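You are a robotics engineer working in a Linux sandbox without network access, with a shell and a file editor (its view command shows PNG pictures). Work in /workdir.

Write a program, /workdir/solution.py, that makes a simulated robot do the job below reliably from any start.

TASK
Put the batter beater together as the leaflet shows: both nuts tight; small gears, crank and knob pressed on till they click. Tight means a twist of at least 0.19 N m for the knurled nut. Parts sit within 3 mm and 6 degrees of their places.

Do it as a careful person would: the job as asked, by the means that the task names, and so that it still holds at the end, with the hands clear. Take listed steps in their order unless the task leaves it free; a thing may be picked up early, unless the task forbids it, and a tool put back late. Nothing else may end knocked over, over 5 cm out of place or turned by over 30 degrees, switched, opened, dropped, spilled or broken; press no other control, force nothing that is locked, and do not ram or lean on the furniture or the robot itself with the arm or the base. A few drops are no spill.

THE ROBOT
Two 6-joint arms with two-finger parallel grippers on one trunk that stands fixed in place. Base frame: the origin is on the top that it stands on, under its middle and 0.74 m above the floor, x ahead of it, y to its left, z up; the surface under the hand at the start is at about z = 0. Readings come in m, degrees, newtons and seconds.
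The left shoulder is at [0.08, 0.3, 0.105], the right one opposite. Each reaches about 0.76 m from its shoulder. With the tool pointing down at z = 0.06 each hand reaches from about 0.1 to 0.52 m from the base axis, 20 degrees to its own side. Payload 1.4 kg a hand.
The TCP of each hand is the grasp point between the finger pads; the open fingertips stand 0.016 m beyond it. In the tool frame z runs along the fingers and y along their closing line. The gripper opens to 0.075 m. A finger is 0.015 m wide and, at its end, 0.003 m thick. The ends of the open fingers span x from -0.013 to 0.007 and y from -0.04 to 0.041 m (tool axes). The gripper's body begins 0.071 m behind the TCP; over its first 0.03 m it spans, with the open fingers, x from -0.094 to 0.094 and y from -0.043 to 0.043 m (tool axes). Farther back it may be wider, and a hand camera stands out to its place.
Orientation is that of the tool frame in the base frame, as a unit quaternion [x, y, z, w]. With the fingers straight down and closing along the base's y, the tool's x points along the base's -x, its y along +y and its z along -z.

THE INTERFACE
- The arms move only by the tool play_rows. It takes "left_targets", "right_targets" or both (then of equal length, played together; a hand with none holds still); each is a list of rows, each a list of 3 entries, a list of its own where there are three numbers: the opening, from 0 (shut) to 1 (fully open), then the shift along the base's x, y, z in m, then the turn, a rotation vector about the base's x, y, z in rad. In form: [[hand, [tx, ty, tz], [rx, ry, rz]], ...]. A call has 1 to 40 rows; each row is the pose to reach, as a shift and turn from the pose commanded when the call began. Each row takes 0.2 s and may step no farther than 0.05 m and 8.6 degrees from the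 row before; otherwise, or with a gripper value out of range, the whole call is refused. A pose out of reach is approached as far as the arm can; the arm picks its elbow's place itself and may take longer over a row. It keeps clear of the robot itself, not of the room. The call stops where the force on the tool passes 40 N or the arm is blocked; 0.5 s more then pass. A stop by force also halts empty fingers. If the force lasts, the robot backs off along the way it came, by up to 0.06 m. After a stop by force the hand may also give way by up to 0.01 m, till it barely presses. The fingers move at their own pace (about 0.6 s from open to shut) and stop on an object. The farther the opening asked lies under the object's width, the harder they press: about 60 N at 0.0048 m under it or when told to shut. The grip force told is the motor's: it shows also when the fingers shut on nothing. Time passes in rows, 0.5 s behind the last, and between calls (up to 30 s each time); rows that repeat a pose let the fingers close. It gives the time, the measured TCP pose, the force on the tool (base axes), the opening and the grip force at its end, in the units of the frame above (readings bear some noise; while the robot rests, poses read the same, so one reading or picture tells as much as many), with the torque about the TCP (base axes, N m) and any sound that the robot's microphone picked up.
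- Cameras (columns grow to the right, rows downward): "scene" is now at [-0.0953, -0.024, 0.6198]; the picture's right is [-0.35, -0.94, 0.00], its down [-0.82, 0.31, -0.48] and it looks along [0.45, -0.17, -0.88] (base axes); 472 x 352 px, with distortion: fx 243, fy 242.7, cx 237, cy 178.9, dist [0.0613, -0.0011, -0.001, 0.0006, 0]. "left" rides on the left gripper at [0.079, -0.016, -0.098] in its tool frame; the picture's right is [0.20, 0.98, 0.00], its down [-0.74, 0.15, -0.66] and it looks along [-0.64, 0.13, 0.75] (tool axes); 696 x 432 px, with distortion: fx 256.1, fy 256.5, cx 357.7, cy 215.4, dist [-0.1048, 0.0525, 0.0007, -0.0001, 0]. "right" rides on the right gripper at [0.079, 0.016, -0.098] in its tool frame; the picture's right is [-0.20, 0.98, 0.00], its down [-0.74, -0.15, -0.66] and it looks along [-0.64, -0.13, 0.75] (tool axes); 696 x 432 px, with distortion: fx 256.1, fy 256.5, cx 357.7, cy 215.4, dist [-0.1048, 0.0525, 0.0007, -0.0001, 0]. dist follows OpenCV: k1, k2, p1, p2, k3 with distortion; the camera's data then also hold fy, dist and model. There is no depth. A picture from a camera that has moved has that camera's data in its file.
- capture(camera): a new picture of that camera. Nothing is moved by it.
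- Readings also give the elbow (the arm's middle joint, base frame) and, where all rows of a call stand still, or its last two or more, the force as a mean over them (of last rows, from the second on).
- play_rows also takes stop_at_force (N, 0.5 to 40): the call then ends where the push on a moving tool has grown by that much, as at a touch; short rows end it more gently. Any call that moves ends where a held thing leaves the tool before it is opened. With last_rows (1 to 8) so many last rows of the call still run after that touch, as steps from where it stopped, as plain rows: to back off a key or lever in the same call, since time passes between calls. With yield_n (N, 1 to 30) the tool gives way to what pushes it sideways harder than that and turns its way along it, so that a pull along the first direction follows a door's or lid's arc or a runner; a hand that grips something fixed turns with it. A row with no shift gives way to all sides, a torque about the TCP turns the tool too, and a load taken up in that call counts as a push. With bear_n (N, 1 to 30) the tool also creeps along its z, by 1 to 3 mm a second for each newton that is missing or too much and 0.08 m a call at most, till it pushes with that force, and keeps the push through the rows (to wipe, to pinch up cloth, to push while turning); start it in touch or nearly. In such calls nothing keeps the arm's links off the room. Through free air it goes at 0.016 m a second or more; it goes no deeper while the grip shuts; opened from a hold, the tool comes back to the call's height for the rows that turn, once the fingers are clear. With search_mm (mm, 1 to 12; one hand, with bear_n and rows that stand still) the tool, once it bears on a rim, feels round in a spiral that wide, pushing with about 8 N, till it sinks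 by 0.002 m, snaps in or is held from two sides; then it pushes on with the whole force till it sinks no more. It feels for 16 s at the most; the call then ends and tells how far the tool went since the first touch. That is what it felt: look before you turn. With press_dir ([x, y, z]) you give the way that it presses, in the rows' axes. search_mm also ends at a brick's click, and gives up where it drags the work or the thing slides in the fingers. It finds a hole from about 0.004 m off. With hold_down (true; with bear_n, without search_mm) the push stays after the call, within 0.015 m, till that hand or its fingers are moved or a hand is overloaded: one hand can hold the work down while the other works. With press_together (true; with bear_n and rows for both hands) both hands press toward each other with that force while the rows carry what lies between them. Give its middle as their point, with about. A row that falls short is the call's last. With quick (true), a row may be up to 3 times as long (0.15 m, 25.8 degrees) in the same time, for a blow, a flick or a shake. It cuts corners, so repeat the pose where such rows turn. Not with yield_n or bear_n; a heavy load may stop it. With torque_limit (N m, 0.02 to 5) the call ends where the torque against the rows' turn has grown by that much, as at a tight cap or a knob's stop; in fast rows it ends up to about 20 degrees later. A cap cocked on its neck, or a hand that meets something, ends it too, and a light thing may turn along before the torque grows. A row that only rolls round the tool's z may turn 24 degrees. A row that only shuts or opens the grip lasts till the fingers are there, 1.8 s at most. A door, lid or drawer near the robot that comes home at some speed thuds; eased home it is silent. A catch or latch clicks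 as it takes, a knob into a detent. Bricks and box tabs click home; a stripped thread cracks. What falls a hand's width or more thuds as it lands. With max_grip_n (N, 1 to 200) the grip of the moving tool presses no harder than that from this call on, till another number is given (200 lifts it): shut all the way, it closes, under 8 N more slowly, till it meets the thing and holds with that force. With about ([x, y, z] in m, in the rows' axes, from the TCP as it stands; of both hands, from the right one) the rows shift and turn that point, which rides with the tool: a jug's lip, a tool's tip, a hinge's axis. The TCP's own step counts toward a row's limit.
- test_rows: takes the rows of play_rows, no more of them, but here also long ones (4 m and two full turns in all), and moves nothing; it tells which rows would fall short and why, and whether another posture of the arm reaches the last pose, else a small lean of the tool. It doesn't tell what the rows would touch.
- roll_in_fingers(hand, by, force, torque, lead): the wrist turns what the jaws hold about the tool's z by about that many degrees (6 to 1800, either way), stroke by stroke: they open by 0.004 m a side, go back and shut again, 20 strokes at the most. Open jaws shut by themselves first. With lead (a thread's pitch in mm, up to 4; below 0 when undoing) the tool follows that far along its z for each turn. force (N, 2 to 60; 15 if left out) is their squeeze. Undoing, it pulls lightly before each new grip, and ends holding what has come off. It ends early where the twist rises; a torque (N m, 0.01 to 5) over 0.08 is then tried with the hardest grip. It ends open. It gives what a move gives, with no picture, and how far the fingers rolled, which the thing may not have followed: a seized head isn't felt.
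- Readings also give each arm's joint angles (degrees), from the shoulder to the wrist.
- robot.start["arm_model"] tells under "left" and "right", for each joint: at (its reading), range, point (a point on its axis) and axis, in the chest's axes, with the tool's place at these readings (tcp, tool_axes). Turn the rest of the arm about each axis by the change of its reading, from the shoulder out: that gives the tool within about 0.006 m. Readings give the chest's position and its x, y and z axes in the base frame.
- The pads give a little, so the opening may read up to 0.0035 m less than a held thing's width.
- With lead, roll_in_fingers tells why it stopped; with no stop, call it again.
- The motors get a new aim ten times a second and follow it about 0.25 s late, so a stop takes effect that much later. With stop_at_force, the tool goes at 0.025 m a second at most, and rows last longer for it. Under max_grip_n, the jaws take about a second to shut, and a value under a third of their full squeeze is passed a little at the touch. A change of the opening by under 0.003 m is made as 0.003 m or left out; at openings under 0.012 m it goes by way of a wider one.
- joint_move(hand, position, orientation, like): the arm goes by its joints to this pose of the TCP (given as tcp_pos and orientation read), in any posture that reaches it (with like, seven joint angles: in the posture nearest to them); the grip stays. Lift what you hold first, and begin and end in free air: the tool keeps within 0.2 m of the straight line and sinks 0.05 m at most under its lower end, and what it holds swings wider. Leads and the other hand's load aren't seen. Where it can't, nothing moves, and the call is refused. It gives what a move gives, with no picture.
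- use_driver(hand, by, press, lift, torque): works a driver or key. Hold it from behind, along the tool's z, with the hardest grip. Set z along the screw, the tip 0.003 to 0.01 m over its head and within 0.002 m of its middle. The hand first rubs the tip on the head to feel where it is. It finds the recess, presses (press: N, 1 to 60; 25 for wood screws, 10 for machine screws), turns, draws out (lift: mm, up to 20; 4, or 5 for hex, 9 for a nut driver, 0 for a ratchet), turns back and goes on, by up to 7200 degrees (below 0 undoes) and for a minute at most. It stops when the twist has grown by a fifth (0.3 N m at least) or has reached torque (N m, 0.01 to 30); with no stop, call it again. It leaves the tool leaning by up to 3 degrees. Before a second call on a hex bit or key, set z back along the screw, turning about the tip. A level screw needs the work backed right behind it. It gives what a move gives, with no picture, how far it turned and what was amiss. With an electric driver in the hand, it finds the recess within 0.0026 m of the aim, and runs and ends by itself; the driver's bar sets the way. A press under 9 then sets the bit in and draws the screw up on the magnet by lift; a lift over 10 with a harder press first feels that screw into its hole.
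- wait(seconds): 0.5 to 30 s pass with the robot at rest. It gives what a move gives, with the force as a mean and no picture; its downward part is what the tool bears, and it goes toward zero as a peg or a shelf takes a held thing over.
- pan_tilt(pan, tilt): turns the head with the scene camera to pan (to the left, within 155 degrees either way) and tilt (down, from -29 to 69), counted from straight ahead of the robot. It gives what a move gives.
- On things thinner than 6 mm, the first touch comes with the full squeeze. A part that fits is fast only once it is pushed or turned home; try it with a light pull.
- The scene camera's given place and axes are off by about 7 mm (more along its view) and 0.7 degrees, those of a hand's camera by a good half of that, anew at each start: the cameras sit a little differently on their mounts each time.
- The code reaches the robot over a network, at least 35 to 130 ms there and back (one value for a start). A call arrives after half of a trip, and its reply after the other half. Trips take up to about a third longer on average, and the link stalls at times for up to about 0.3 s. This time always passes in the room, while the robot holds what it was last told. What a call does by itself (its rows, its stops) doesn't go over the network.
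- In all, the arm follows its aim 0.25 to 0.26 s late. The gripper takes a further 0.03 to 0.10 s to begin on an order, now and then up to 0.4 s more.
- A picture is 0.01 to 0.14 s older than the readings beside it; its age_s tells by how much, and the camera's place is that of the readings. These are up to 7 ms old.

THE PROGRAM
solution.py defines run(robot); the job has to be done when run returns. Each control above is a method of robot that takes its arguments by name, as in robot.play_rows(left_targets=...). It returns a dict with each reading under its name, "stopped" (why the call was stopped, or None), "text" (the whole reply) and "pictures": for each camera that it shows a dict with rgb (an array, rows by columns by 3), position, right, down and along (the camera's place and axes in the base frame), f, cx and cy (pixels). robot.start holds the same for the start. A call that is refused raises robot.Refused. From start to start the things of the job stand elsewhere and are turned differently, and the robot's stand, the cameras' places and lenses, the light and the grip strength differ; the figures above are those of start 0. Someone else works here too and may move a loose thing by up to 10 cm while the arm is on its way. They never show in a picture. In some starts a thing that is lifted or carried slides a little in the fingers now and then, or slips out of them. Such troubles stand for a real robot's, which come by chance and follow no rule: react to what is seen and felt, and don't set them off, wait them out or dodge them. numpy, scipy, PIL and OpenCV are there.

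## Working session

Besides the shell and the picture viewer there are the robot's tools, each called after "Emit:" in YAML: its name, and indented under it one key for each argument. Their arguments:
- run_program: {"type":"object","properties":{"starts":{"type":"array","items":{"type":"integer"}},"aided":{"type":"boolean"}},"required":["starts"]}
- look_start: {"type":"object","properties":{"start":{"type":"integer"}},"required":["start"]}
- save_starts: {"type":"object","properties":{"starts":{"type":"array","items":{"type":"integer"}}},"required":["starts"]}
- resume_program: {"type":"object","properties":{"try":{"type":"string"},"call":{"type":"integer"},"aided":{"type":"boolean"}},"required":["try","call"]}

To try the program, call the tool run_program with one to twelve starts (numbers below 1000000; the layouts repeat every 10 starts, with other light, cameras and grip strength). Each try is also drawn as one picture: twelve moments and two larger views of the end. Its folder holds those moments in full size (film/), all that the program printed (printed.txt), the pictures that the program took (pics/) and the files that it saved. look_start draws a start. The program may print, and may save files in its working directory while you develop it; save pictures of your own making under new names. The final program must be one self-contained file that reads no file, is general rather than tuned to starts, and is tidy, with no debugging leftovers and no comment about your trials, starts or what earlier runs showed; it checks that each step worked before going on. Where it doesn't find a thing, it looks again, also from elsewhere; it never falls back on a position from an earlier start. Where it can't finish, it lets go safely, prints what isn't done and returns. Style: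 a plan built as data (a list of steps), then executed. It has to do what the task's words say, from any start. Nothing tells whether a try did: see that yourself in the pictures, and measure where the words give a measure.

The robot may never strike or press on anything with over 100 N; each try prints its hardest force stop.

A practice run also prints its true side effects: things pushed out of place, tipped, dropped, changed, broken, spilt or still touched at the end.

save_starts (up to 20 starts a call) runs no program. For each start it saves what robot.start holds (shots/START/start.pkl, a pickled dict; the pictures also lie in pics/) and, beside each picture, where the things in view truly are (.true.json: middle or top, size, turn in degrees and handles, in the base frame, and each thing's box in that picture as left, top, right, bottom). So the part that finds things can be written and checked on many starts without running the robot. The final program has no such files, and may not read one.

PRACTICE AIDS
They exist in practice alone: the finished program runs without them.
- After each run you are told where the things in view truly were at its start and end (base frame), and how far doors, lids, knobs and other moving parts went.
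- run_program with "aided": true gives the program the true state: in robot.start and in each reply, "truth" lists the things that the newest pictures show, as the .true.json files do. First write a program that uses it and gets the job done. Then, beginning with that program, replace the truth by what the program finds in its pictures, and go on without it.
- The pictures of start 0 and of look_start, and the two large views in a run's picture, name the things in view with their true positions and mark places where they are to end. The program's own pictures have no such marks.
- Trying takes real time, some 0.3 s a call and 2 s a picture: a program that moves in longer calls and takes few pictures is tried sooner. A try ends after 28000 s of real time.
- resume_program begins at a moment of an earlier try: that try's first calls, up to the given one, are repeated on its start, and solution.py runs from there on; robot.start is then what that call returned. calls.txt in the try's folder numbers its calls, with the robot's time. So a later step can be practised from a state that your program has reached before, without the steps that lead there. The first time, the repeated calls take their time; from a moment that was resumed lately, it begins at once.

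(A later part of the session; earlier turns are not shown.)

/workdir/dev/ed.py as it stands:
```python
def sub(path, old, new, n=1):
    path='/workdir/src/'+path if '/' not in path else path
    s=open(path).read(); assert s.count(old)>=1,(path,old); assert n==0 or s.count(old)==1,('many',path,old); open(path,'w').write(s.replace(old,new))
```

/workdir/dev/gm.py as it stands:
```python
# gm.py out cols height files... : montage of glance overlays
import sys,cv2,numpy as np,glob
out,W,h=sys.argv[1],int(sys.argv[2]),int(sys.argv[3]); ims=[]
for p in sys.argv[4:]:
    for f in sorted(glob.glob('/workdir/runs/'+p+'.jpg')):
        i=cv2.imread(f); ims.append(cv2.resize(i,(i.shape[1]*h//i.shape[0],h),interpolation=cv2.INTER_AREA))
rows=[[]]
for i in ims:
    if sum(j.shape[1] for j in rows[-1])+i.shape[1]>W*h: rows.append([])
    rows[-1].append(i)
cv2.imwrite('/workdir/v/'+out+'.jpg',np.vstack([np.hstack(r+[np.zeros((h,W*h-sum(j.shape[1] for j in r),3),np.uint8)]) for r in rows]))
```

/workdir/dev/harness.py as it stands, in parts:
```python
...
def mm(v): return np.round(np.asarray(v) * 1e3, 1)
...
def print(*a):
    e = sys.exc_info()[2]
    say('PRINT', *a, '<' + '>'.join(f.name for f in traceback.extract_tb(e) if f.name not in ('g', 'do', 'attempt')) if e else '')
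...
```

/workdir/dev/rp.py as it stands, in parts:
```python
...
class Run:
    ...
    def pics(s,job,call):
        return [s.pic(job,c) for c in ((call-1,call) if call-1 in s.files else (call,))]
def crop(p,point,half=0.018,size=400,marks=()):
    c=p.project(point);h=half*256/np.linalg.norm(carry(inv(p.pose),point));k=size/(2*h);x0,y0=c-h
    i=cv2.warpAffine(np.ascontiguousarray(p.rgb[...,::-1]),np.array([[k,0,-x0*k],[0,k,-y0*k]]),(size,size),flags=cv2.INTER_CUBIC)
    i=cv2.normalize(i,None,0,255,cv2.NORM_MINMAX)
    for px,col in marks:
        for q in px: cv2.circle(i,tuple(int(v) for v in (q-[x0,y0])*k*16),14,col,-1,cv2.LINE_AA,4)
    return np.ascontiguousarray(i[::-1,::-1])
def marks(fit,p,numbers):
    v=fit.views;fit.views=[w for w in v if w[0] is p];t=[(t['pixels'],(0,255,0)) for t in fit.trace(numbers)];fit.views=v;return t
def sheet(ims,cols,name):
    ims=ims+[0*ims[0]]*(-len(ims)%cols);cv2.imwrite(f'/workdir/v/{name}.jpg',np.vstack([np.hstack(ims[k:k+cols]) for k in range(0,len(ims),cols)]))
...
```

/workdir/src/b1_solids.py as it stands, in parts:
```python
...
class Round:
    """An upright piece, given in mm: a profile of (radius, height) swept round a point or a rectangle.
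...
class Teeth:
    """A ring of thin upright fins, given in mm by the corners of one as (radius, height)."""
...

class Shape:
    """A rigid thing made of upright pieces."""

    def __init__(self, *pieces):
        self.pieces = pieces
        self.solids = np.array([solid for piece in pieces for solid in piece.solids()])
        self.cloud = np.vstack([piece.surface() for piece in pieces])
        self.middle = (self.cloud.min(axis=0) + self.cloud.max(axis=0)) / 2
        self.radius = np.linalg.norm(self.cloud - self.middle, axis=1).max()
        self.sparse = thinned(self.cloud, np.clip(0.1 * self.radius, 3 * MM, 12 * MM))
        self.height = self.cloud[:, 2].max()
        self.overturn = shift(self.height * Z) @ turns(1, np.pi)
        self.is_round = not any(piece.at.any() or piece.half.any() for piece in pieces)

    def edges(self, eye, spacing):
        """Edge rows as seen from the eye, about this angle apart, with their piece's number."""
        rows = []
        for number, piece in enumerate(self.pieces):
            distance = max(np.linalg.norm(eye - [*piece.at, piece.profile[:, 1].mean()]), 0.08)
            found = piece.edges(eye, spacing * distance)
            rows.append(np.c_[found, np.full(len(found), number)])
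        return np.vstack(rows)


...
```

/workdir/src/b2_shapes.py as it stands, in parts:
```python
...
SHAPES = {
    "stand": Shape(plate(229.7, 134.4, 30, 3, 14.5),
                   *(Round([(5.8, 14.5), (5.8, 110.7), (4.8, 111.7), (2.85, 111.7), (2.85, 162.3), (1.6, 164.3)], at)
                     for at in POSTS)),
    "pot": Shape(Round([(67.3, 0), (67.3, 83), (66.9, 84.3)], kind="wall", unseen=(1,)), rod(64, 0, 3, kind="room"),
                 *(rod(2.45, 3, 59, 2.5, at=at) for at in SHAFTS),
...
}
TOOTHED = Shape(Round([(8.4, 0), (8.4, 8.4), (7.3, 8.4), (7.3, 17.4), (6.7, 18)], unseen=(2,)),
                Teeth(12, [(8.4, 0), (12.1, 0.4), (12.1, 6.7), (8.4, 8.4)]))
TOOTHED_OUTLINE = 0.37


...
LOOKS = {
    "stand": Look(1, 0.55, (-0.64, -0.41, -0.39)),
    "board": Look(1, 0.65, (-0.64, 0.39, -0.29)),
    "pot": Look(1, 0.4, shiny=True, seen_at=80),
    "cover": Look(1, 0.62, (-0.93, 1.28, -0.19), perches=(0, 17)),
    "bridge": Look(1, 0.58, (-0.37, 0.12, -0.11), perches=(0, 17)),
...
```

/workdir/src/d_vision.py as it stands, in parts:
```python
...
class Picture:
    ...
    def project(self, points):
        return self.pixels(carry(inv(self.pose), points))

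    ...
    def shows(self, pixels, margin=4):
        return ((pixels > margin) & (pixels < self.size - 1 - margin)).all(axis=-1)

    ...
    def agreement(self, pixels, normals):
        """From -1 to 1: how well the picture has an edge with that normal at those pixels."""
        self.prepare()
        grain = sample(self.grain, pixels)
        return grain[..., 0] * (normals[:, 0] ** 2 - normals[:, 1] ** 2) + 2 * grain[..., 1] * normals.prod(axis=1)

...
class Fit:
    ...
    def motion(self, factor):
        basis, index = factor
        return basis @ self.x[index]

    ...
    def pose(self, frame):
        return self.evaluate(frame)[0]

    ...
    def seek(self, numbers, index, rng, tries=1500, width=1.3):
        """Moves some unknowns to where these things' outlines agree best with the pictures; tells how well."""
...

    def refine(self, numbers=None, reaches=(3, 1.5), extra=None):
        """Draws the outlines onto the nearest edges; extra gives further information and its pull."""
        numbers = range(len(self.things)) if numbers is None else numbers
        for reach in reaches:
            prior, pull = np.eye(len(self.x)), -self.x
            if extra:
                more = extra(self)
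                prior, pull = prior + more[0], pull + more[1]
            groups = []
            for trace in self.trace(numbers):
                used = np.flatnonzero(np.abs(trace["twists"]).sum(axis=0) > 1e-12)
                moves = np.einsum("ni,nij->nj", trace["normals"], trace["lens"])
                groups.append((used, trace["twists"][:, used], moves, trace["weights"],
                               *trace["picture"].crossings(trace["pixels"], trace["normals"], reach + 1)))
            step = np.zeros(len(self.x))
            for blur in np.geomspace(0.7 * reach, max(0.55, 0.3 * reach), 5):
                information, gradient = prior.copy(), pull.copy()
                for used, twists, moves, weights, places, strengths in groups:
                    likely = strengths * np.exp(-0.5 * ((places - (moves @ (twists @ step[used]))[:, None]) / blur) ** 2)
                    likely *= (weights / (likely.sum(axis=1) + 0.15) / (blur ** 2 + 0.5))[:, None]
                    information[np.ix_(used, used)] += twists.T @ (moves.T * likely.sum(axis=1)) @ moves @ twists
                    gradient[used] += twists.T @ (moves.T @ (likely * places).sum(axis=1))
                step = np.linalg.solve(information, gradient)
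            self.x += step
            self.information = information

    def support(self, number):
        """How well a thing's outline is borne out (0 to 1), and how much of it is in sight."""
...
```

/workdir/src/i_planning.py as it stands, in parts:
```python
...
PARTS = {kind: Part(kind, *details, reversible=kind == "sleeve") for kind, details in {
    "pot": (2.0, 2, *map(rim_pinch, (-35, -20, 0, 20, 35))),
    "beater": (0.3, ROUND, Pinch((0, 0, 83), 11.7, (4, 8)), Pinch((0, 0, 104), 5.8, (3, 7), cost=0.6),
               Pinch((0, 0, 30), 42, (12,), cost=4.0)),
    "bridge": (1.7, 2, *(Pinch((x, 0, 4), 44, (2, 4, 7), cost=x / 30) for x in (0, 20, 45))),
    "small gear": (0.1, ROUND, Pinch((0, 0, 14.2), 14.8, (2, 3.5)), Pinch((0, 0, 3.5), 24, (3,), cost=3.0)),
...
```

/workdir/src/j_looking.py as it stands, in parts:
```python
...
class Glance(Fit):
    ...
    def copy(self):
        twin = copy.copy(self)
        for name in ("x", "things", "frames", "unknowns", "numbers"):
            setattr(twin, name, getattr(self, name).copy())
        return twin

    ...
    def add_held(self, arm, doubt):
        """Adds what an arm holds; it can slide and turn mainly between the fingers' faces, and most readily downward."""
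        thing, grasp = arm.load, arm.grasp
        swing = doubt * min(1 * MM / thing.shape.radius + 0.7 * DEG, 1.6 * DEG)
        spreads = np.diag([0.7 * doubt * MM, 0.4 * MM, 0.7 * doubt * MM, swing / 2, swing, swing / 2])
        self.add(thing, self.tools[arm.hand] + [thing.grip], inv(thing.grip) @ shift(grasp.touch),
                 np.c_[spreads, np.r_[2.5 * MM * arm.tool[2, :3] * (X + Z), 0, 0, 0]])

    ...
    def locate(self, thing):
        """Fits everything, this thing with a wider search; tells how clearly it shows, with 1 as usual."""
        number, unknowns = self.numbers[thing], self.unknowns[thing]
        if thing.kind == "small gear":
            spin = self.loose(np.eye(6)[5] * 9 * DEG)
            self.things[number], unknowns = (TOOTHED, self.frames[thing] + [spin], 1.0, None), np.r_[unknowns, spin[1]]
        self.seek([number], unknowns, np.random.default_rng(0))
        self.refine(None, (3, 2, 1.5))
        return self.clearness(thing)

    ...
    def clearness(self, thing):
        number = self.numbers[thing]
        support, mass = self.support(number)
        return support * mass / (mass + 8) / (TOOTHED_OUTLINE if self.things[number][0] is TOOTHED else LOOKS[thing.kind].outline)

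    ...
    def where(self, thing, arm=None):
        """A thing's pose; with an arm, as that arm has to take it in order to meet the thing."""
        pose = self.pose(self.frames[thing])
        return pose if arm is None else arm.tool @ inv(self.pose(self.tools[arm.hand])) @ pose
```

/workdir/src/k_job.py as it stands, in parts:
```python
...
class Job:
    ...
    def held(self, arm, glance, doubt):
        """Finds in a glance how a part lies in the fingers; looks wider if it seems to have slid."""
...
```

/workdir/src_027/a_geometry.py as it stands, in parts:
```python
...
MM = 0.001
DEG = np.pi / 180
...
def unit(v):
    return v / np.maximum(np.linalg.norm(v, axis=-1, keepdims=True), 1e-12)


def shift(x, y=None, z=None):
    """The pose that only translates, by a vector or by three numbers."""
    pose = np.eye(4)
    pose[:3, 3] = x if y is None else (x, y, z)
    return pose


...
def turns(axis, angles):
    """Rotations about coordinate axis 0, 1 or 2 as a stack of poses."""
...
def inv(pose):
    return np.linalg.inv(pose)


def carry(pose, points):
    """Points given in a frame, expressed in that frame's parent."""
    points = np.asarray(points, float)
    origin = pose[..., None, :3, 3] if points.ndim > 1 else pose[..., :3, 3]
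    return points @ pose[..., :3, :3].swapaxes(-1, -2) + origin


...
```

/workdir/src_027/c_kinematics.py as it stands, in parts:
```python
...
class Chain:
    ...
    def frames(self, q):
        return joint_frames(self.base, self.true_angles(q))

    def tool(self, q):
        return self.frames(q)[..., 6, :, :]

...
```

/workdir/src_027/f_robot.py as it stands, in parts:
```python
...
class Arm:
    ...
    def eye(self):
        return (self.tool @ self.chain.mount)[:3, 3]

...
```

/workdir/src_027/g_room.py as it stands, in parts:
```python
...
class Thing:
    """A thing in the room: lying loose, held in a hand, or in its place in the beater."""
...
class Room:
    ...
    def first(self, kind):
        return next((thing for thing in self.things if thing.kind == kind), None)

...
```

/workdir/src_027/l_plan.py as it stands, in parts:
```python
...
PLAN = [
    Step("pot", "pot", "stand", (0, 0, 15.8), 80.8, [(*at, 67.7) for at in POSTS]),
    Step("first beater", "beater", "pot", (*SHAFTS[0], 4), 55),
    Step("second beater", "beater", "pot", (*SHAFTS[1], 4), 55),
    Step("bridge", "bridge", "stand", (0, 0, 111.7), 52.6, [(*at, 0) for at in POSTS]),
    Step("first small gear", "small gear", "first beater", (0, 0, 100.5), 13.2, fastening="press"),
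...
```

```bash
cd /workdir && ls runs/028_start39/g01[01]* && python3 dev/gm.py a 2 420 '028_start39/g0113_beater' '028_start39/g0113_beater_' '028_start39/g0118_beater' '028_start39/g0118_beater_' '028_start35/g0370_beater' '028_start35/g0370_beater_'
```

```text
runs/028_start39/g0100_beater.jpg
runs/028_start39/g0106_beater.jpg
runs/028_start39/g0113_beater.jpg
runs/028_start39/g0113_beater_.jpg
runs/028_start39/g0113_beater__.jpg
runs/028_start39/g0118_beater.jpg
runs/028_start39/g0118_beater_.jpg
runs/028_start39/g0118_beater__.jpg
```

View /workdir/v/a.jpg

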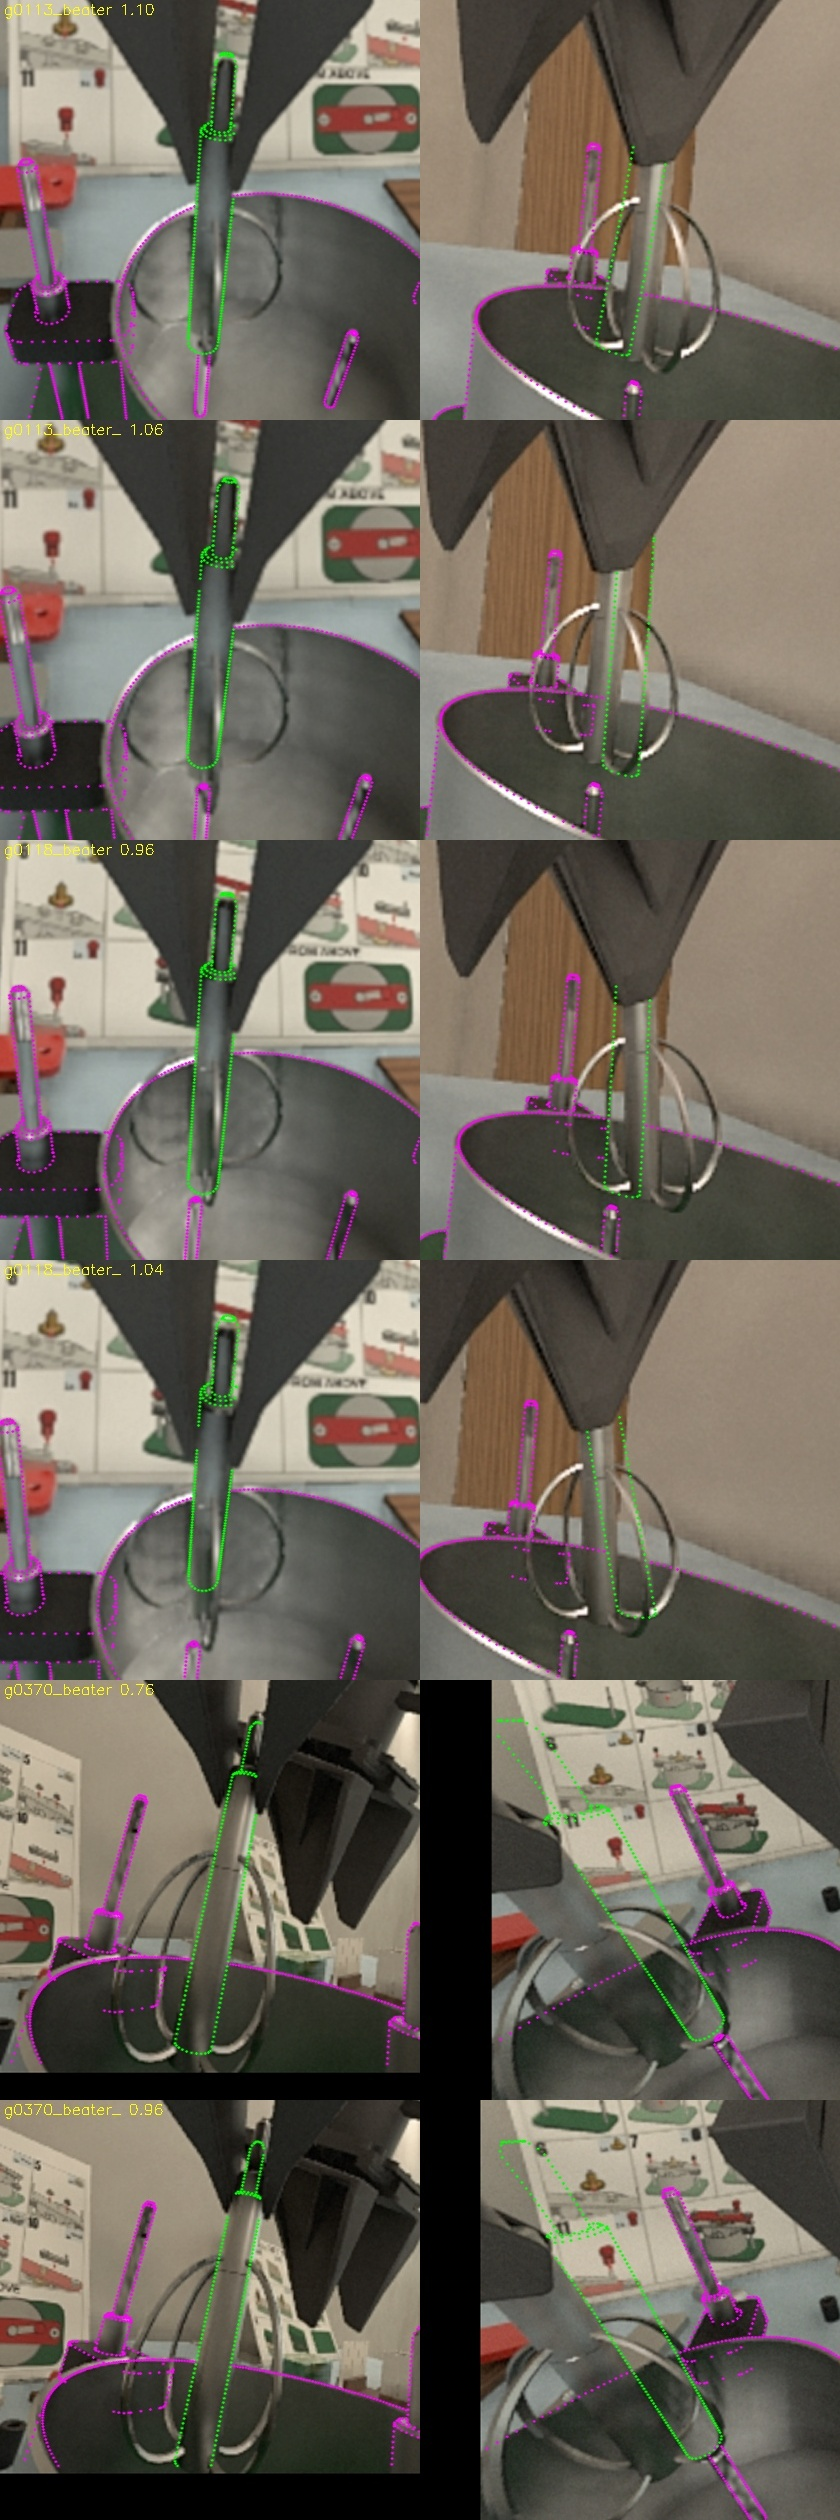

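```bash
cd /workdir && cat > dev/bset.py <<'EOF'
# collect beater glances (call, phase) from logs: phases lying/lift/sight/home
import re,glob,sys
def glances(pattern,kind='beater'):
    out=[]
    for f in sorted(glob.glob(f'/workdir/runs/{pattern}/log.txt')):
        run=f.split('/')[3];phase=None;last=None;step=None;take=None
        for l in open(f):
            m=re.match(r'\[(\d+) ',l)
            if not m:continue
            c=int(m[1])
            if 'STEP' in l: step=l.split('STEP ')[1].strip()
            if 'TAKE' in l: phase='lying';take=l
            if ' took ' in l: phase='lift'
            if 'push [ 0.  0. -2.]' in l or 'push [-0. -0. -2.]' in l: phase='home'
            g=re.search(r'glance (.*?) ([\d.]+) moved',l)
            if g and g[1]==kind and c!=last:
                out.append((run,c,phase,step,float(g[2])));last=c
                if phase=='lift':phase='sight'
    return out
if __name__=='__main__':
    for g in glances(sys.argv[1]): print(g)
EOF
python3 dev/bset.py '027*' | head -50; grep -n "push" runs/027_start20/log.txt | head -3; ls runs/027_start20 | head -30
```

```text
('027_start20', 106, 'lying', 'first beater', 1.07)
('027_start20', 112, 'lift', 'first beater', 1.04)
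('027_start20', 118, 'sight', 'first beater', 1.19)
('027_start20', 122, 'sight', 'first beater', 1.12)
('027_start20', 131, 'home', 'first beater', 1.26)
('027_start20', 137, 'lying', 'second beater', 1.28)
('027_start20', 145, 'lift', 'second beater', 1.51)
('027_start20', 151, 'sight', 'second beater', 1.4)
('027_start20', 155, 'sight', 'second beater', 1.4)
('027_start20', 163, 'home', 'second beater', 0.93)
('027_start22', 111, 'lying', 'first beater', 1.57)
('027_start22', 117, 'lift', 'first beater', 1.63)
('027_start22', 123, 'sight', 'first beater', 1.21)
('027_start22', 128, 'sight', 'first beater', 1.22)
('027_start22', 137, 'home', 'first beater', 1.31)
('027_start22', 143, 'lying', 'second beater', 1.11)
('027_start22', 149, 'lift', 'second beater', 1.3)
('027_start22', 155, 'sight', 'second beater', 1.43)
('027_start22', 160, 'sight', 'second beater', 1.4)
('027_start22', 169, 'home', 'second beater', 1.06)
('027_start23', 100, 'lying', 'first beater', 1.65)
('027_start23', 106, 'lift', 'first beater', 1.6)
('027_start23', 112, 'sight', 'first beater', 1.44)
('027_start23', 117, 'sight', 'first beater', 1.38)
('027_start23', 126, 'home', 'first beater', 1.07)
('027_start23', 132, 'lying', 'second beater', 1.1)
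('027_start23', 138, 'lift', 'second beater', 1.1)
('027_start23', 144, 'sight', 'second beater', 1.32)
('027_start23', 148, 'sight', 'second beater', 1.22)
('027_start23', 156, 'home', 'second beater', 1.12)
('027_start24', 148, 'lying', 'first beater', 1.56)
('027_start24', 155, 'lift', 'first beater', 1.67)
('027_start24', 161, 'sight', 'first beater', 1.26)
('027_start24', 166, 'sight', 'first beater', 1.13)
('027_start24', 175, 'home', 'first beater', 1.01)
('027_start24', 181, 'lying', 'second beater', 1.36)
('027_start24', 189, 'lift', 'second beater', 1.49)
('027_start24', 203, 'lying', 'second beater', 1.54)
('027_start24', 210, 'lift', 'second beater', 1.41)
('027_start24', 224, 'lying', 'second beater', 1.26)
('027_start24', 231, 'lift', 'second beater', 1.41)
('027_start24', 237, 'sight', 'second beater', 1.35)
('027_start24', 242, 'sight', 'second beater', 1.29)
('027_start24', 251, 'home', 'second beater', 1.26)
('027_start25', 106, 'lying', 'first beater', 1.53)
('027_start25', 112, 'lift', 'first beater', 1.31)
('027_start25', 118, 'sight', 'first beater', 1.27)
('027_start25', 122, 'sight', 'first beater', 1.21)
('027_start25', 130, 'home', 'first beater', 1.11)
('027_start25', 136, 'lying', 'second beater', 0.77)
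25:[96 t185 r557]   push [-0. -0. -2.] () moved [ 0.8  1.  -0.4] F [-0.6, -0.6, 0.0] M [0.15, -0.05, 0.0]
53:[127 t247 r634]   push [-0. -0. -2.] () moved [-0.6  0.  -0.2] F [0.6, 1.1, 0.3] M [-0.02, -0.03, -0.01]
74:[159 t301 r687]   push [-0. -0. -2.] () moved [-0.1  0.2  0.3] F [1.2, 1.2, 2.0] M [-0.05, -0.02, -0.03]
calls.txt
film
film.png
g0066_pot.jpg
g0072_pot.jpg
g0078_pot.jpg
g0083_pot.jpg
g0088_pot.jpg
g0100_pot.jpg
g0106_beater.jpg
g0106_beater_.jpg
g0106_beater__.jpg
g0112_beater.jpg
g0112_beater_.jpg
g0112_beater__.jpg
g0118_beater.jpg
g0122_beater.jpg
g0122_beater_.jpg
g0122_beater__.jpg
g0131_beater.jpg
g0137_beater.jpg
g0145_beater.jpg
g0151_beater.jpg
g0155_beater.jpg
g0163_beater.jpg
g0169_bridge.jpg
g0177_bridge.jpg
g0177_bridge_.jpg
g0177_bridge__.jpg
g0183_bridge.jpg
```

```bash
cd /workdir && ls -la runs/027_start20/*.pkl | head -3; du -sh runs; df -h /workdir | tail -1; cat > dev/bw.py <<'EOF'
# replay of held glances with the nominal grasp
from rp import *
from bset import glances
def take_line(r,call):
    return [l for l in r.log if 'TAKE' in l and int(re.match(r'\[(\d+)',l)[1])<=call][-1]
def setup(r,call,stepname):
    job=r.job(call-1);pics=r.pics(job,call);step=next(s for s in PLAN if s.name==stepname)
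    m=re.search(r'TAKE (.*) (left|right) p(-?\d+) w([\d.]+) c\S+ at \[(.*?)\] up (\S+)',take_line(r,call))
    arm=job.rig.arms[m[2]];at=np.array(m[5].split(),float)*MM
    gs=[g for g in PARTS[step.kind].grasps if abs(g.pitch/DEG-int(m[3]))<1 and abs(g.width/MM-float(m[4]))<.2]
    arm.grasp=min(gs,key=lambda g:g.cost)
    loose=job.room.loose(step.kind)
    thing=min(loose,key=lambda t:np.linalg.norm(t.middle-at)) if loose else Thing(step.kind,np.eye(4))
    thing.grip=inv(arm.grasp.pose);arm.load=thing
    job.built.setdefault('stand',job.room.first('stand'))
    return job,arm,thing,step,pics
def sight(job,arm,thing,step,pics):
    glance=job.glance(pics,carry(arm.tool@thing.grip,step.holes))
    return job.held(arm,glance,1.5)
EOF
cat > /tmp/t.py <<'EOF'
from bw import *
ims=[]
for run,call,name in (('027_start23',117,'first beater'),('027_start22',160,'second beater'),('027_start24',242,'second beater')):
    r=Run(run);a=setup(r,call,name);fit=sight(*a);thing=a[2]
    print(fit.clearness(thing))
    for p in a[4]:
        ims.append(crop(p,carry(fit.where(thing),[0,0,.032]),.04,560,marks(fit,p,[fit.numbers[thing]])))
sheet(ims,2,'a')
EOF
dev/py /tmp/t.py
```

```text
-rw-r--r-- 1 agent agent  301855 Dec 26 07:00 runs/027_start20/rec.pkl
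-rw-r--r-- 1 agent agent 2349319 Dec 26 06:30 runs/027_start20/s0062.pkl
-rw-r--r-- 1 agent agent 2337821 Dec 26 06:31 runs/027_start20/s0100.pkl
4.5G	runs
/dev/vda        252G  7.3G   74G   9% /
1.3712799517913172
1.3897391718563874
1.304262628159905
```

View /workdir/v/a.jpg

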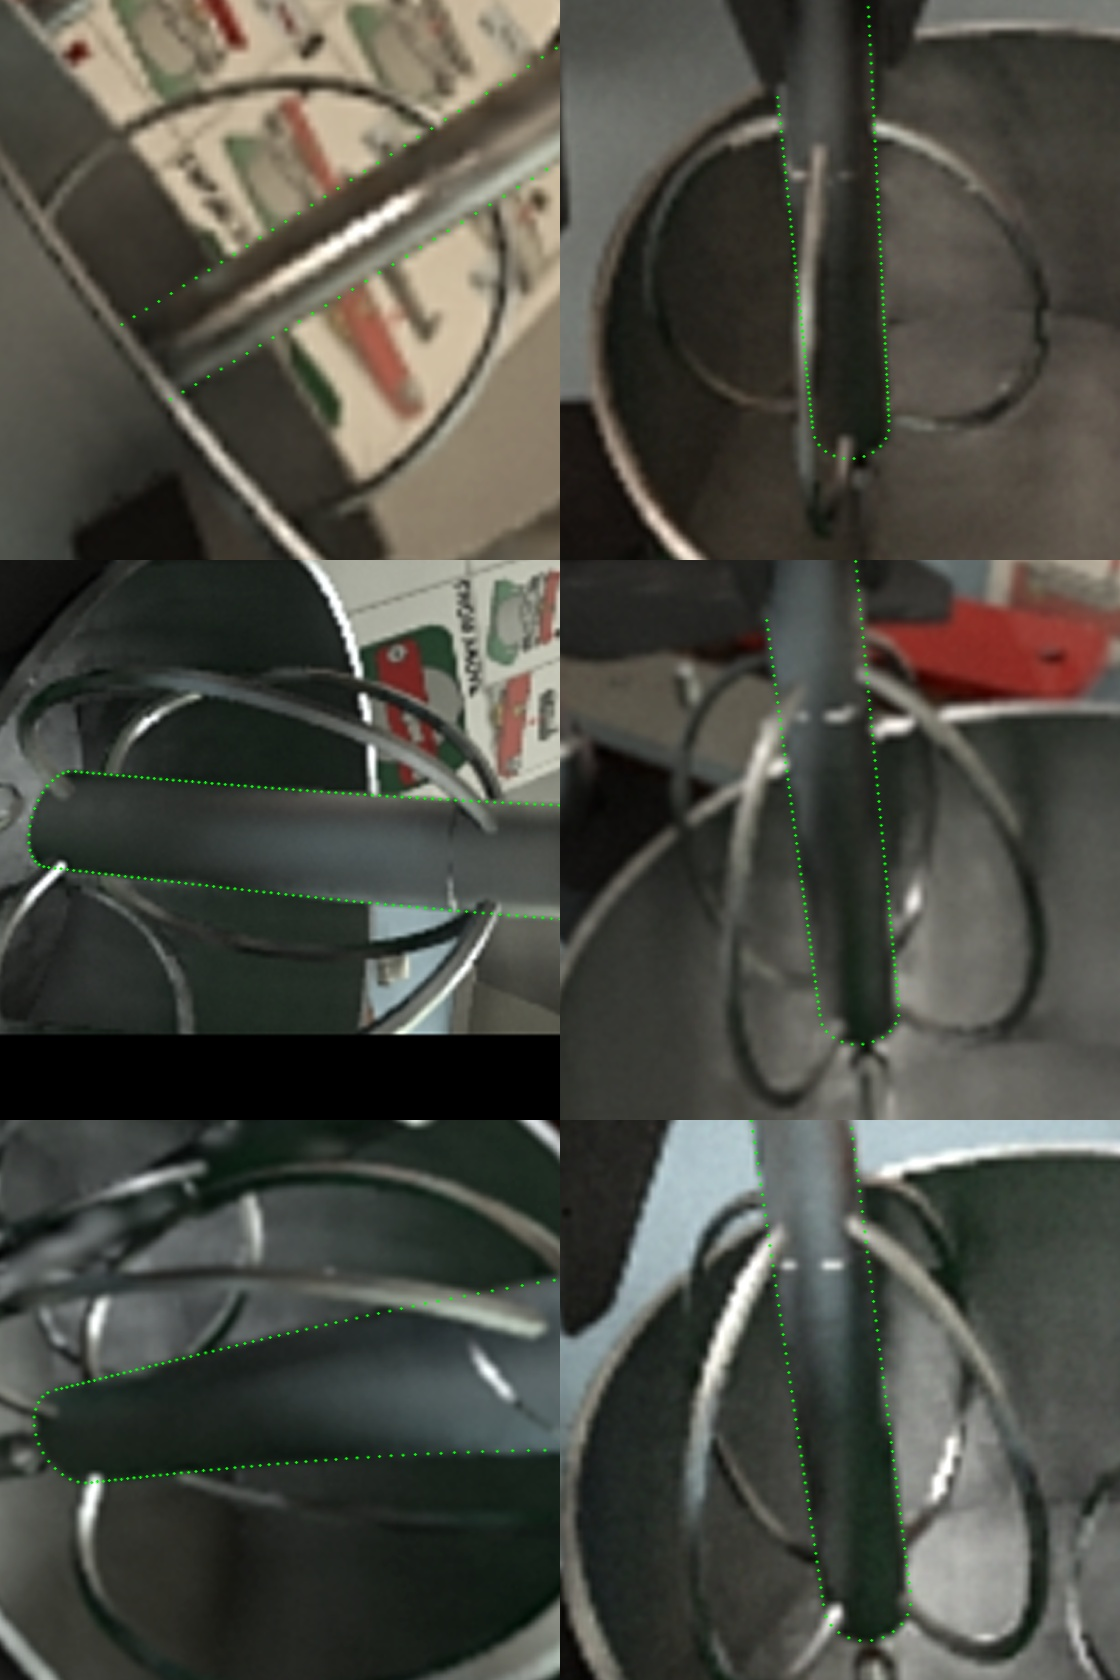

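```bash
cd /workdir && cat > /tmp/t.py <<'EOF'
from bw import *
from scipy.optimize import minimize
from scipy.interpolate import CubicSpline
data=[]
for run,call,ph,name,c in glances('027*'):
    if ph=='sight' and c>1.2 and len(data)<14:
        r=Run(run);a=setup(r,call,name);fit=sight(*a);thing=a[2]
        if fit.clearness(thing)>1.2: data.append((fit.where(thing),a[4],fit,thing))
def curve(par):
    th=np.linspace(-80,80,60)*DEG
    rho=CubicSpline(np.linspace(-80,80,7)*DEG,par[:7])(th)
    return np.c_[rho*np.cos(th),0*th,32+rho*np.sin(th)]*MM
def pts(P,p,par,spin):
    c=curve(par);t=unit(np.gradient(c,axis=0));T=P@turns(2,spin+np.arange(4)*np.pi/2)
    c=carry(T,c).reshape(-1,3);t=(t@T[:,:3,:3].transpose(0,2,1)).reshape(-1,3)
    n=unit(np.cross(t,c-p.pose[:3,3]));c=np.vstack([c+par[7]*MM*n,c-par[7]*MM*n]);t=np.vstack([t,t])
    px=p.project(c);al=unit(p.project(c+1e-4*t)-px);ok=p.shows(px)
    return px[ok],(al@[[0,1],[-1,0]])[ok]
def score(P,pics,par,spin):
    s=0
    for p in pics:
        px,n=pts(P,p,par,spin)
        if len(px): s+=p.agreement(px,n).sum()
    return s/960
best=[]
for R in (22,24,26,28,30):
    par=np.array([30,30,R+1,R,R+1,30,30,1.]);best.append((np.mean([max(score(P,pics,par,s) for s in np.arange(0,90,3)*DEG) for P,pics,*_ in data]),R))
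print(best);R=max(best)[1];par=np.array([30,30,R+1,R,R+1,30,30,1.])
for it in range(3):
    spins=[max(np.arange(0,90,1)*DEG,key=lambda s:score(P,pics,par,s)) for P,pics,*_ in data]
    f=lambda par:-np.mean([score(d[0],d[1],par,s) for d,s in zip(data,spins)])
    for k in list(range(8))*2:
        par[k]=min(par[k]+np.arange(-4,4.1,.25)*(1 if k<7 else .15),key=lambda v:f(np.r_[par[:k],v,par[k+1:]]))
    print(par,f(par))
print(mm(curve(par)[::4]))
ims=[]
for (P,pics,*_),s in list(zip(data,spins))[::5]:
    for p in pics: ims.append(crop(p,carry(P,[0,0,.032]),.04,480,[(pts(P,p,par,s)[0][::2],(0,255,0))]))
sheet(ims,2,'a')
EOF
dev/py /tmp/t.py
```

```text
[(np.float64(0.19876941241594656), 22), (np.float64(0.2193898085653115), 24), (np.float64(0.25576887005278154), 26), (np.float64(0.25446644905995813), 28), (np.float64(0.21389440748045616), 30)]
[29.75 33.5  30.5  27.   26.25 27.   28.    0.89] -0.4013268930028091
[28.   33.5  30.25 27.   25.75 27.   28.    0.96] -0.41591888432759655
[27.5  33.5  30.25 27.   25.75 27.   28.    0.96] -0.41616061811773963
[[ 4.8 -0.   4.9]
 [11.3 -0.   2.3]
 [17.6 -0.   3.6]
 [22.4 -0.   7.5]
 [25.6 -0.  13. ]
 [27.1 -0.  18.9]
 [27.6 -0.  24.6]
 [27.3 -0.  30.1]
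 [26.3  0.  35.1]
 [24.7  0.  39.8]
 [22.7  0.  44.3]
 [20.2  0.  48.6]
 [17.2  0.  52.6]
 [13.3  0.  56. ]
 [ 8.7  0.  58.6]]
```

View /workdir/v/a.jpg

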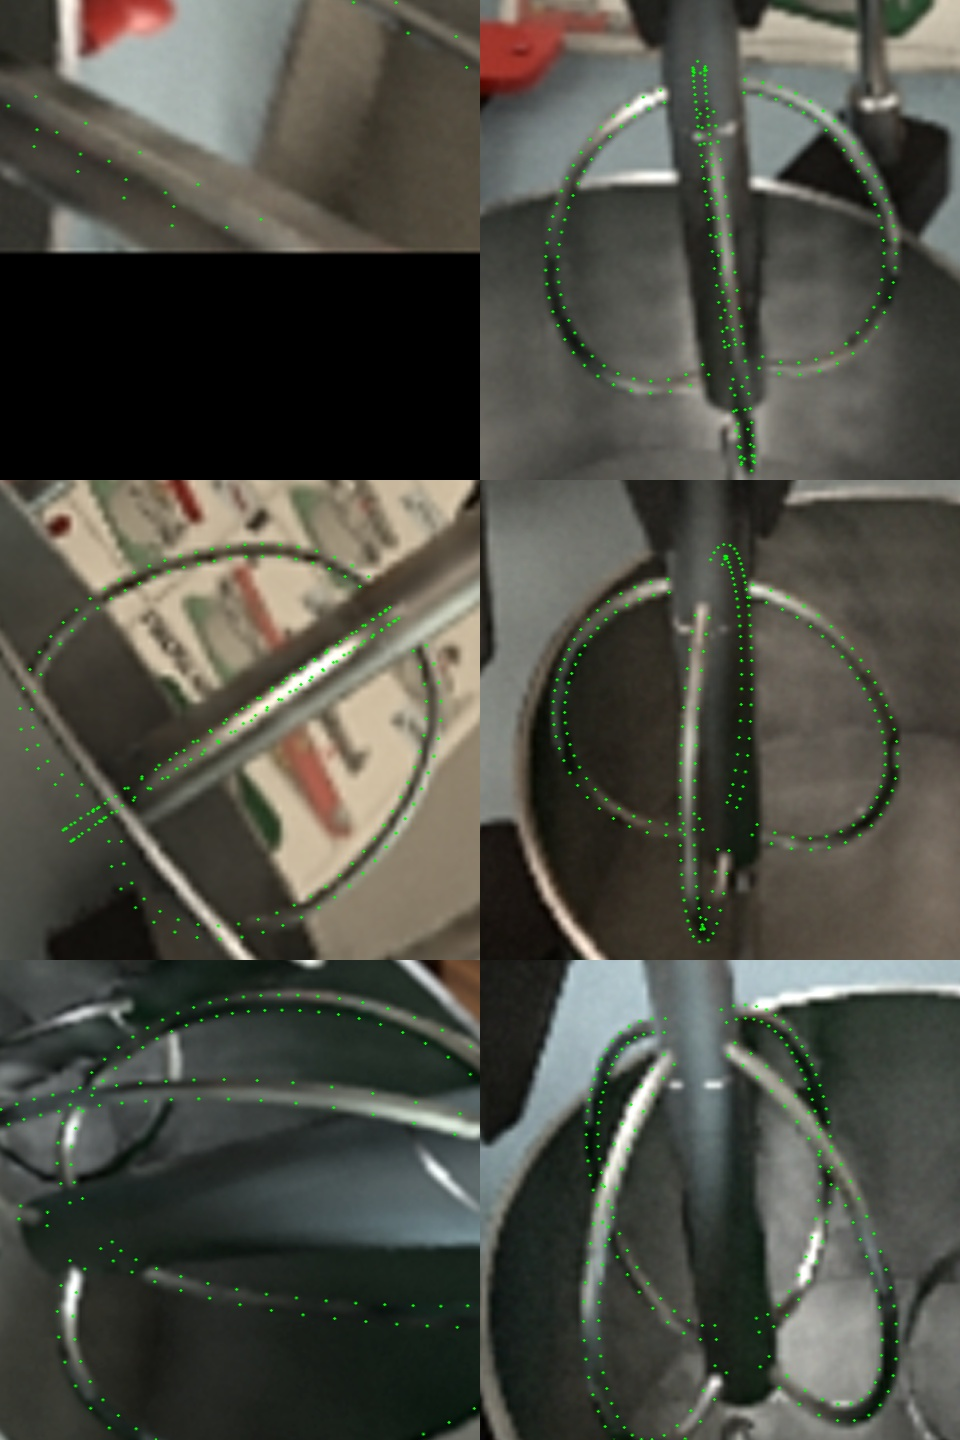

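```bash
cd /workdir && cp -r src src_028 && dev/py - <<'EOF'
from ed import sub
sub('b1_solids.py','''class Shape:
    """A rigid thing''','''class Bows:
    """Four bows of wire round the axis, given in mm by the wire's radius and by points along one as (radius, height)."""

    at = half = np.zeros(2)

    def __init__(self, radius, profile):
        self.radius, self.profile = radius * MM, np.array(profile) * MM
        self.curve = CubicSpline(np.r_[0, np.linalg.norm(np.diff(self.profile, axis=0), axis=1).cumsum()], np.insert(self.profile, 1, 0, axis=1))
        self.turns = turns(2, np.arange(4) * np.pi / 2)

    def edges(self, eye, step):
        runs = np.arange(step, self.curve.x[-1], 2 * step)
        points, along = (carry(self.turns, self.curve(runs, order)).reshape(-1, 3) for order in (0, 1))
        aside = self.radius * unit(np.cross(along, points - eye))
        return np.vstack([np.c_[points + side * aside, unit(along), np.ones(len(points)), np.tile(runs, 4)] for side in (1, -1)])

    def solids(self):
        return []

    def surface(self):
        return carry(self.turns, self.curve(self.curve.x)).reshape(-1, 3)


class Shape:
    """A rigid thing''')
sub('b2_shapes.py','''TOOTHED = Shape(Round([(8.4, 0), (8.4, 8.4), (7.3, 8.4), (7.3, 17.4), (6.7, 18)], unseen=(2,)),
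                Teeth(12, [(8.4, 0), (12.1, 0.4), (12.1, 6.7), (8.4, 8.4)]))
TOOTHED_OUTLINE = 0.37
''','''

class Detail:
    """A round thing's shape as it shows from close by, the share of those edges that a picture shows, and the turns to try."""

    def __init__(self, outline, spins, *pieces):
        self.shape, self.outline, self.spins = Shape(*pieces), outline, turns(2, np.array(spins) * DEG)


DETAILS = {
    "small gear": Detail(0.37, (0,), Round([(8.4, 0), (8.4, 8.4), (7.3, 8.4), (7.3, 17.4), (6.7, 18)], unseen=(2,)),
                         Teeth(12, [(8.4, 0), (12.1, 0.4), (12.1, 6.7), (8.4, 8.4)])),
    "beater": Detail(0.4, (0, 18, 36, 54, 72), SHAPES["beater"].pieces[0],
                     Bows(0.95, [(6, 4.3), (11.3, 2.3), (17.6, 3.6), (22.4, 7.5), (27.1, 18.9), (27.3, 30.1), (22.7, 44.3), (13.3, 56), (6, 59.3)])),
}
''')
sub('j_looking.py','''        if thing.kind == "small gear":
            spin = self.loose(np.eye(6)[5] * 9 * DEG)
            self.things[number], unknowns = (TOOTHED, self.frames[thing] + [spin], 1.0, None), np.r_[unknowns, spin[1]]
        self.seek([number], unknowns, np.random.default_rng(0))
''','''        if thing.kind in DETAILS:
            self.seek_detail(number, DETAILS[thing.kind], unknowns, np.random.default_rng(0))
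        else:
            self.seek([number], unknowns, np.random.default_rng(0))
''')
sub('j_looking.py','''        return support * mass / (mass + 8) / (TOOTHED_OUTLINE if self.things[number][0] is TOOTHED else LOOKS[thing.kind].outline)''',
'''        return support * mass / (mass + 8) / (LOOKS if self.things[number][0] is thing.shape else DETAILS)[thing.kind].outline''')
sub('d_vision.py','''    def refine(self, numbers=None''','''    def seek_detail(self, number, detail, index, rng):
        """Gives a round thing its detailed shape, and seeks it in each of the turns that it may have."""
        frame, spin, results = self.things[number][1], self.loose(np.eye(6)[5] * 9 * DEG), []
        start = self.x
        for turned in detail.spins:
            self.x, self.things[number] = start.copy(), (detail.shape, frame + [turned, spin], 1.0, None)
            results.append((self.seek([number], np.r_[index, spin[1]], rng), self.x, self.things[number]))
        score, self.x, self.things[number] = max(results, key=lambda result: result[0])
        return score

    def refine(self, numbers=None''')
EOF
head -30 src/a_geometry.py; grep -n TOOTHED src/*.py dev/harness.py
```

```text
"""Puts the batter beater together as its leaflet shows.

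The arms are first calibrated from their own pictures. Every part has a small solid model whose
outline is fitted to the pictures; one hand carries a part while the other hand's camera watches.
Lengths are in metres and angles in radians unless a name or a comment says otherwise.
"""
import contextlib
import copy
import functools
import itertools

import cv2
import numpy as np
from scipy import ndimage
from scipy.sparse.csgraph import dijkstra
from scipy.spatial import ConvexHull, cKDTree
from scipy.spatial.distance import cdist
from scipy.spatial.transform import Rotation

MM = 0.001
DEG = np.pi / 180
X, Y, Z = np.eye(3)
HANDS = ("left", "right")


class Trouble(Exception):
    """A step did not work out; the text says why."""


# ---------------------------------------------------------------- geometry
```

```bash
cd /workdir && dev/py - <<'EOF'
from ed import sub
sub('a_geometry.py','from scipy.sparse.csgraph','from scipy.interpolate import CubicSpline\nfrom scipy.sparse.csgraph')
EOF
cat >> dev/bw.py <<'EOF'
def per_view(fit,thing):
    out=[];v=fit.views
    for w in v:
        fit.views=[w];s,m=fit.support(fit.numbers[thing]);out.append(f'{w[0].camera[0]}{s:.2f}/{m:.0f}')
    fit.views=v;return ' '.join(out)
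EOF
cat > /tmp/t.py <<'EOF'
from bw import *
ims=[]
for run,call,name in (('028_start39',113,'first beater'),('028_start39',122,'first beater'),('028_start35',360,'second beater'),('028_start35',370,'second beater')):
    r=Run(run);a=setup(r,call,name);job,arm,thing,step,pics=a
    if '35' in run: thing.grip=thing.grip@shift(0,0,0)
    g=job.glance(pics,carry(arm.tool@thing.grip,step.holes))
    for doubt in (1.5,5,10):
        t0=time.time();fit=g.copy();fit.add_held(arm,doubt);c=fit.locate(thing)
        k=[f for f in fit.frames[thing] if isinstance(f,tuple)][-1];m=fit.motion(k)
        print(run,call,arm.hand,doubt,round(c,2),mm(m[:3]),np.round(m[3:]/DEG,1),per_view(fit,thing),round(time.time()-t0,1))
    fit=sight(*a)
    for p in a[4]:
        ims.append(crop(p,carry(fit.where(thing),[0,0,.045]),.06,400,marks(fit,p,range(len(fit.things)))))
sheet(ims,4,'a')
EOF
dev/py /tmp/t.py
```

```text
028_start39 113 left 1.5 1.34 [-0.8 -0.   0.2] [-0.1 -0.4  0.1] l0.54/141 r0.57/114 0.4
028_start39 113 left 5 1.34 [-0.9 -0.   0.3] [ 0.  -0.2  0.3] l0.53/140 r0.57/114 0.4
028_start39 113 left 10 1.34 [-0.9 -0.   0.3] [ 0.2 -0.2  0.9] l0.54/140 r0.57/114 0.5
028_start39 122 left 1.5 1.36 [-1.1  0.   0.4] [-0.3 -0.   0.2] l0.53/138 r0.60/113 0.4
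028_start39 122 left 5 1.36 [-1.3  0.   0.6] [-0.2  0.1  0.4] l0.53/138 r0.60/113 0.4
028_start39 122 left 10 1.36 [-1.3  0.   0.6] [-0.1  0.1  0.9] l0.53/138 r0.60/113 0.4
028_start35 360 left 1.5 1.16 [ 3.2 -0.1  1.2] [-0.3 -0.1  0.4] l0.50/241 r0.43/131 0.5
028_start35 360 left 5 1.16 [ 3.2 -0.1  1.2] [-1.3 -0.1  0.1] l0.50/241 r0.43/131 0.5
028_start35 360 left 10 1.16 [ 3.2 -0.1  1.2] [-3.2 -0.1 -0.6] l0.50/241 r0.43/131 0.5
028_start35 370 left 1.5 1.22 [3.2 0.  1.6] [ 0.1 -0.1  0.2] l0.51/236 r0.48/141 0.5
028_start35 370 left 5 1.22 [3.2 0.  1.6] [-1.3 -0.1 -0.3] l0.51/236 r0.48/142 0.5
028_start35 370 left 10 1.21 [3.3 0.1 1.9] [ 4.1 -0.1  1.7] l0.51/236 r0.47/141 0.5
```

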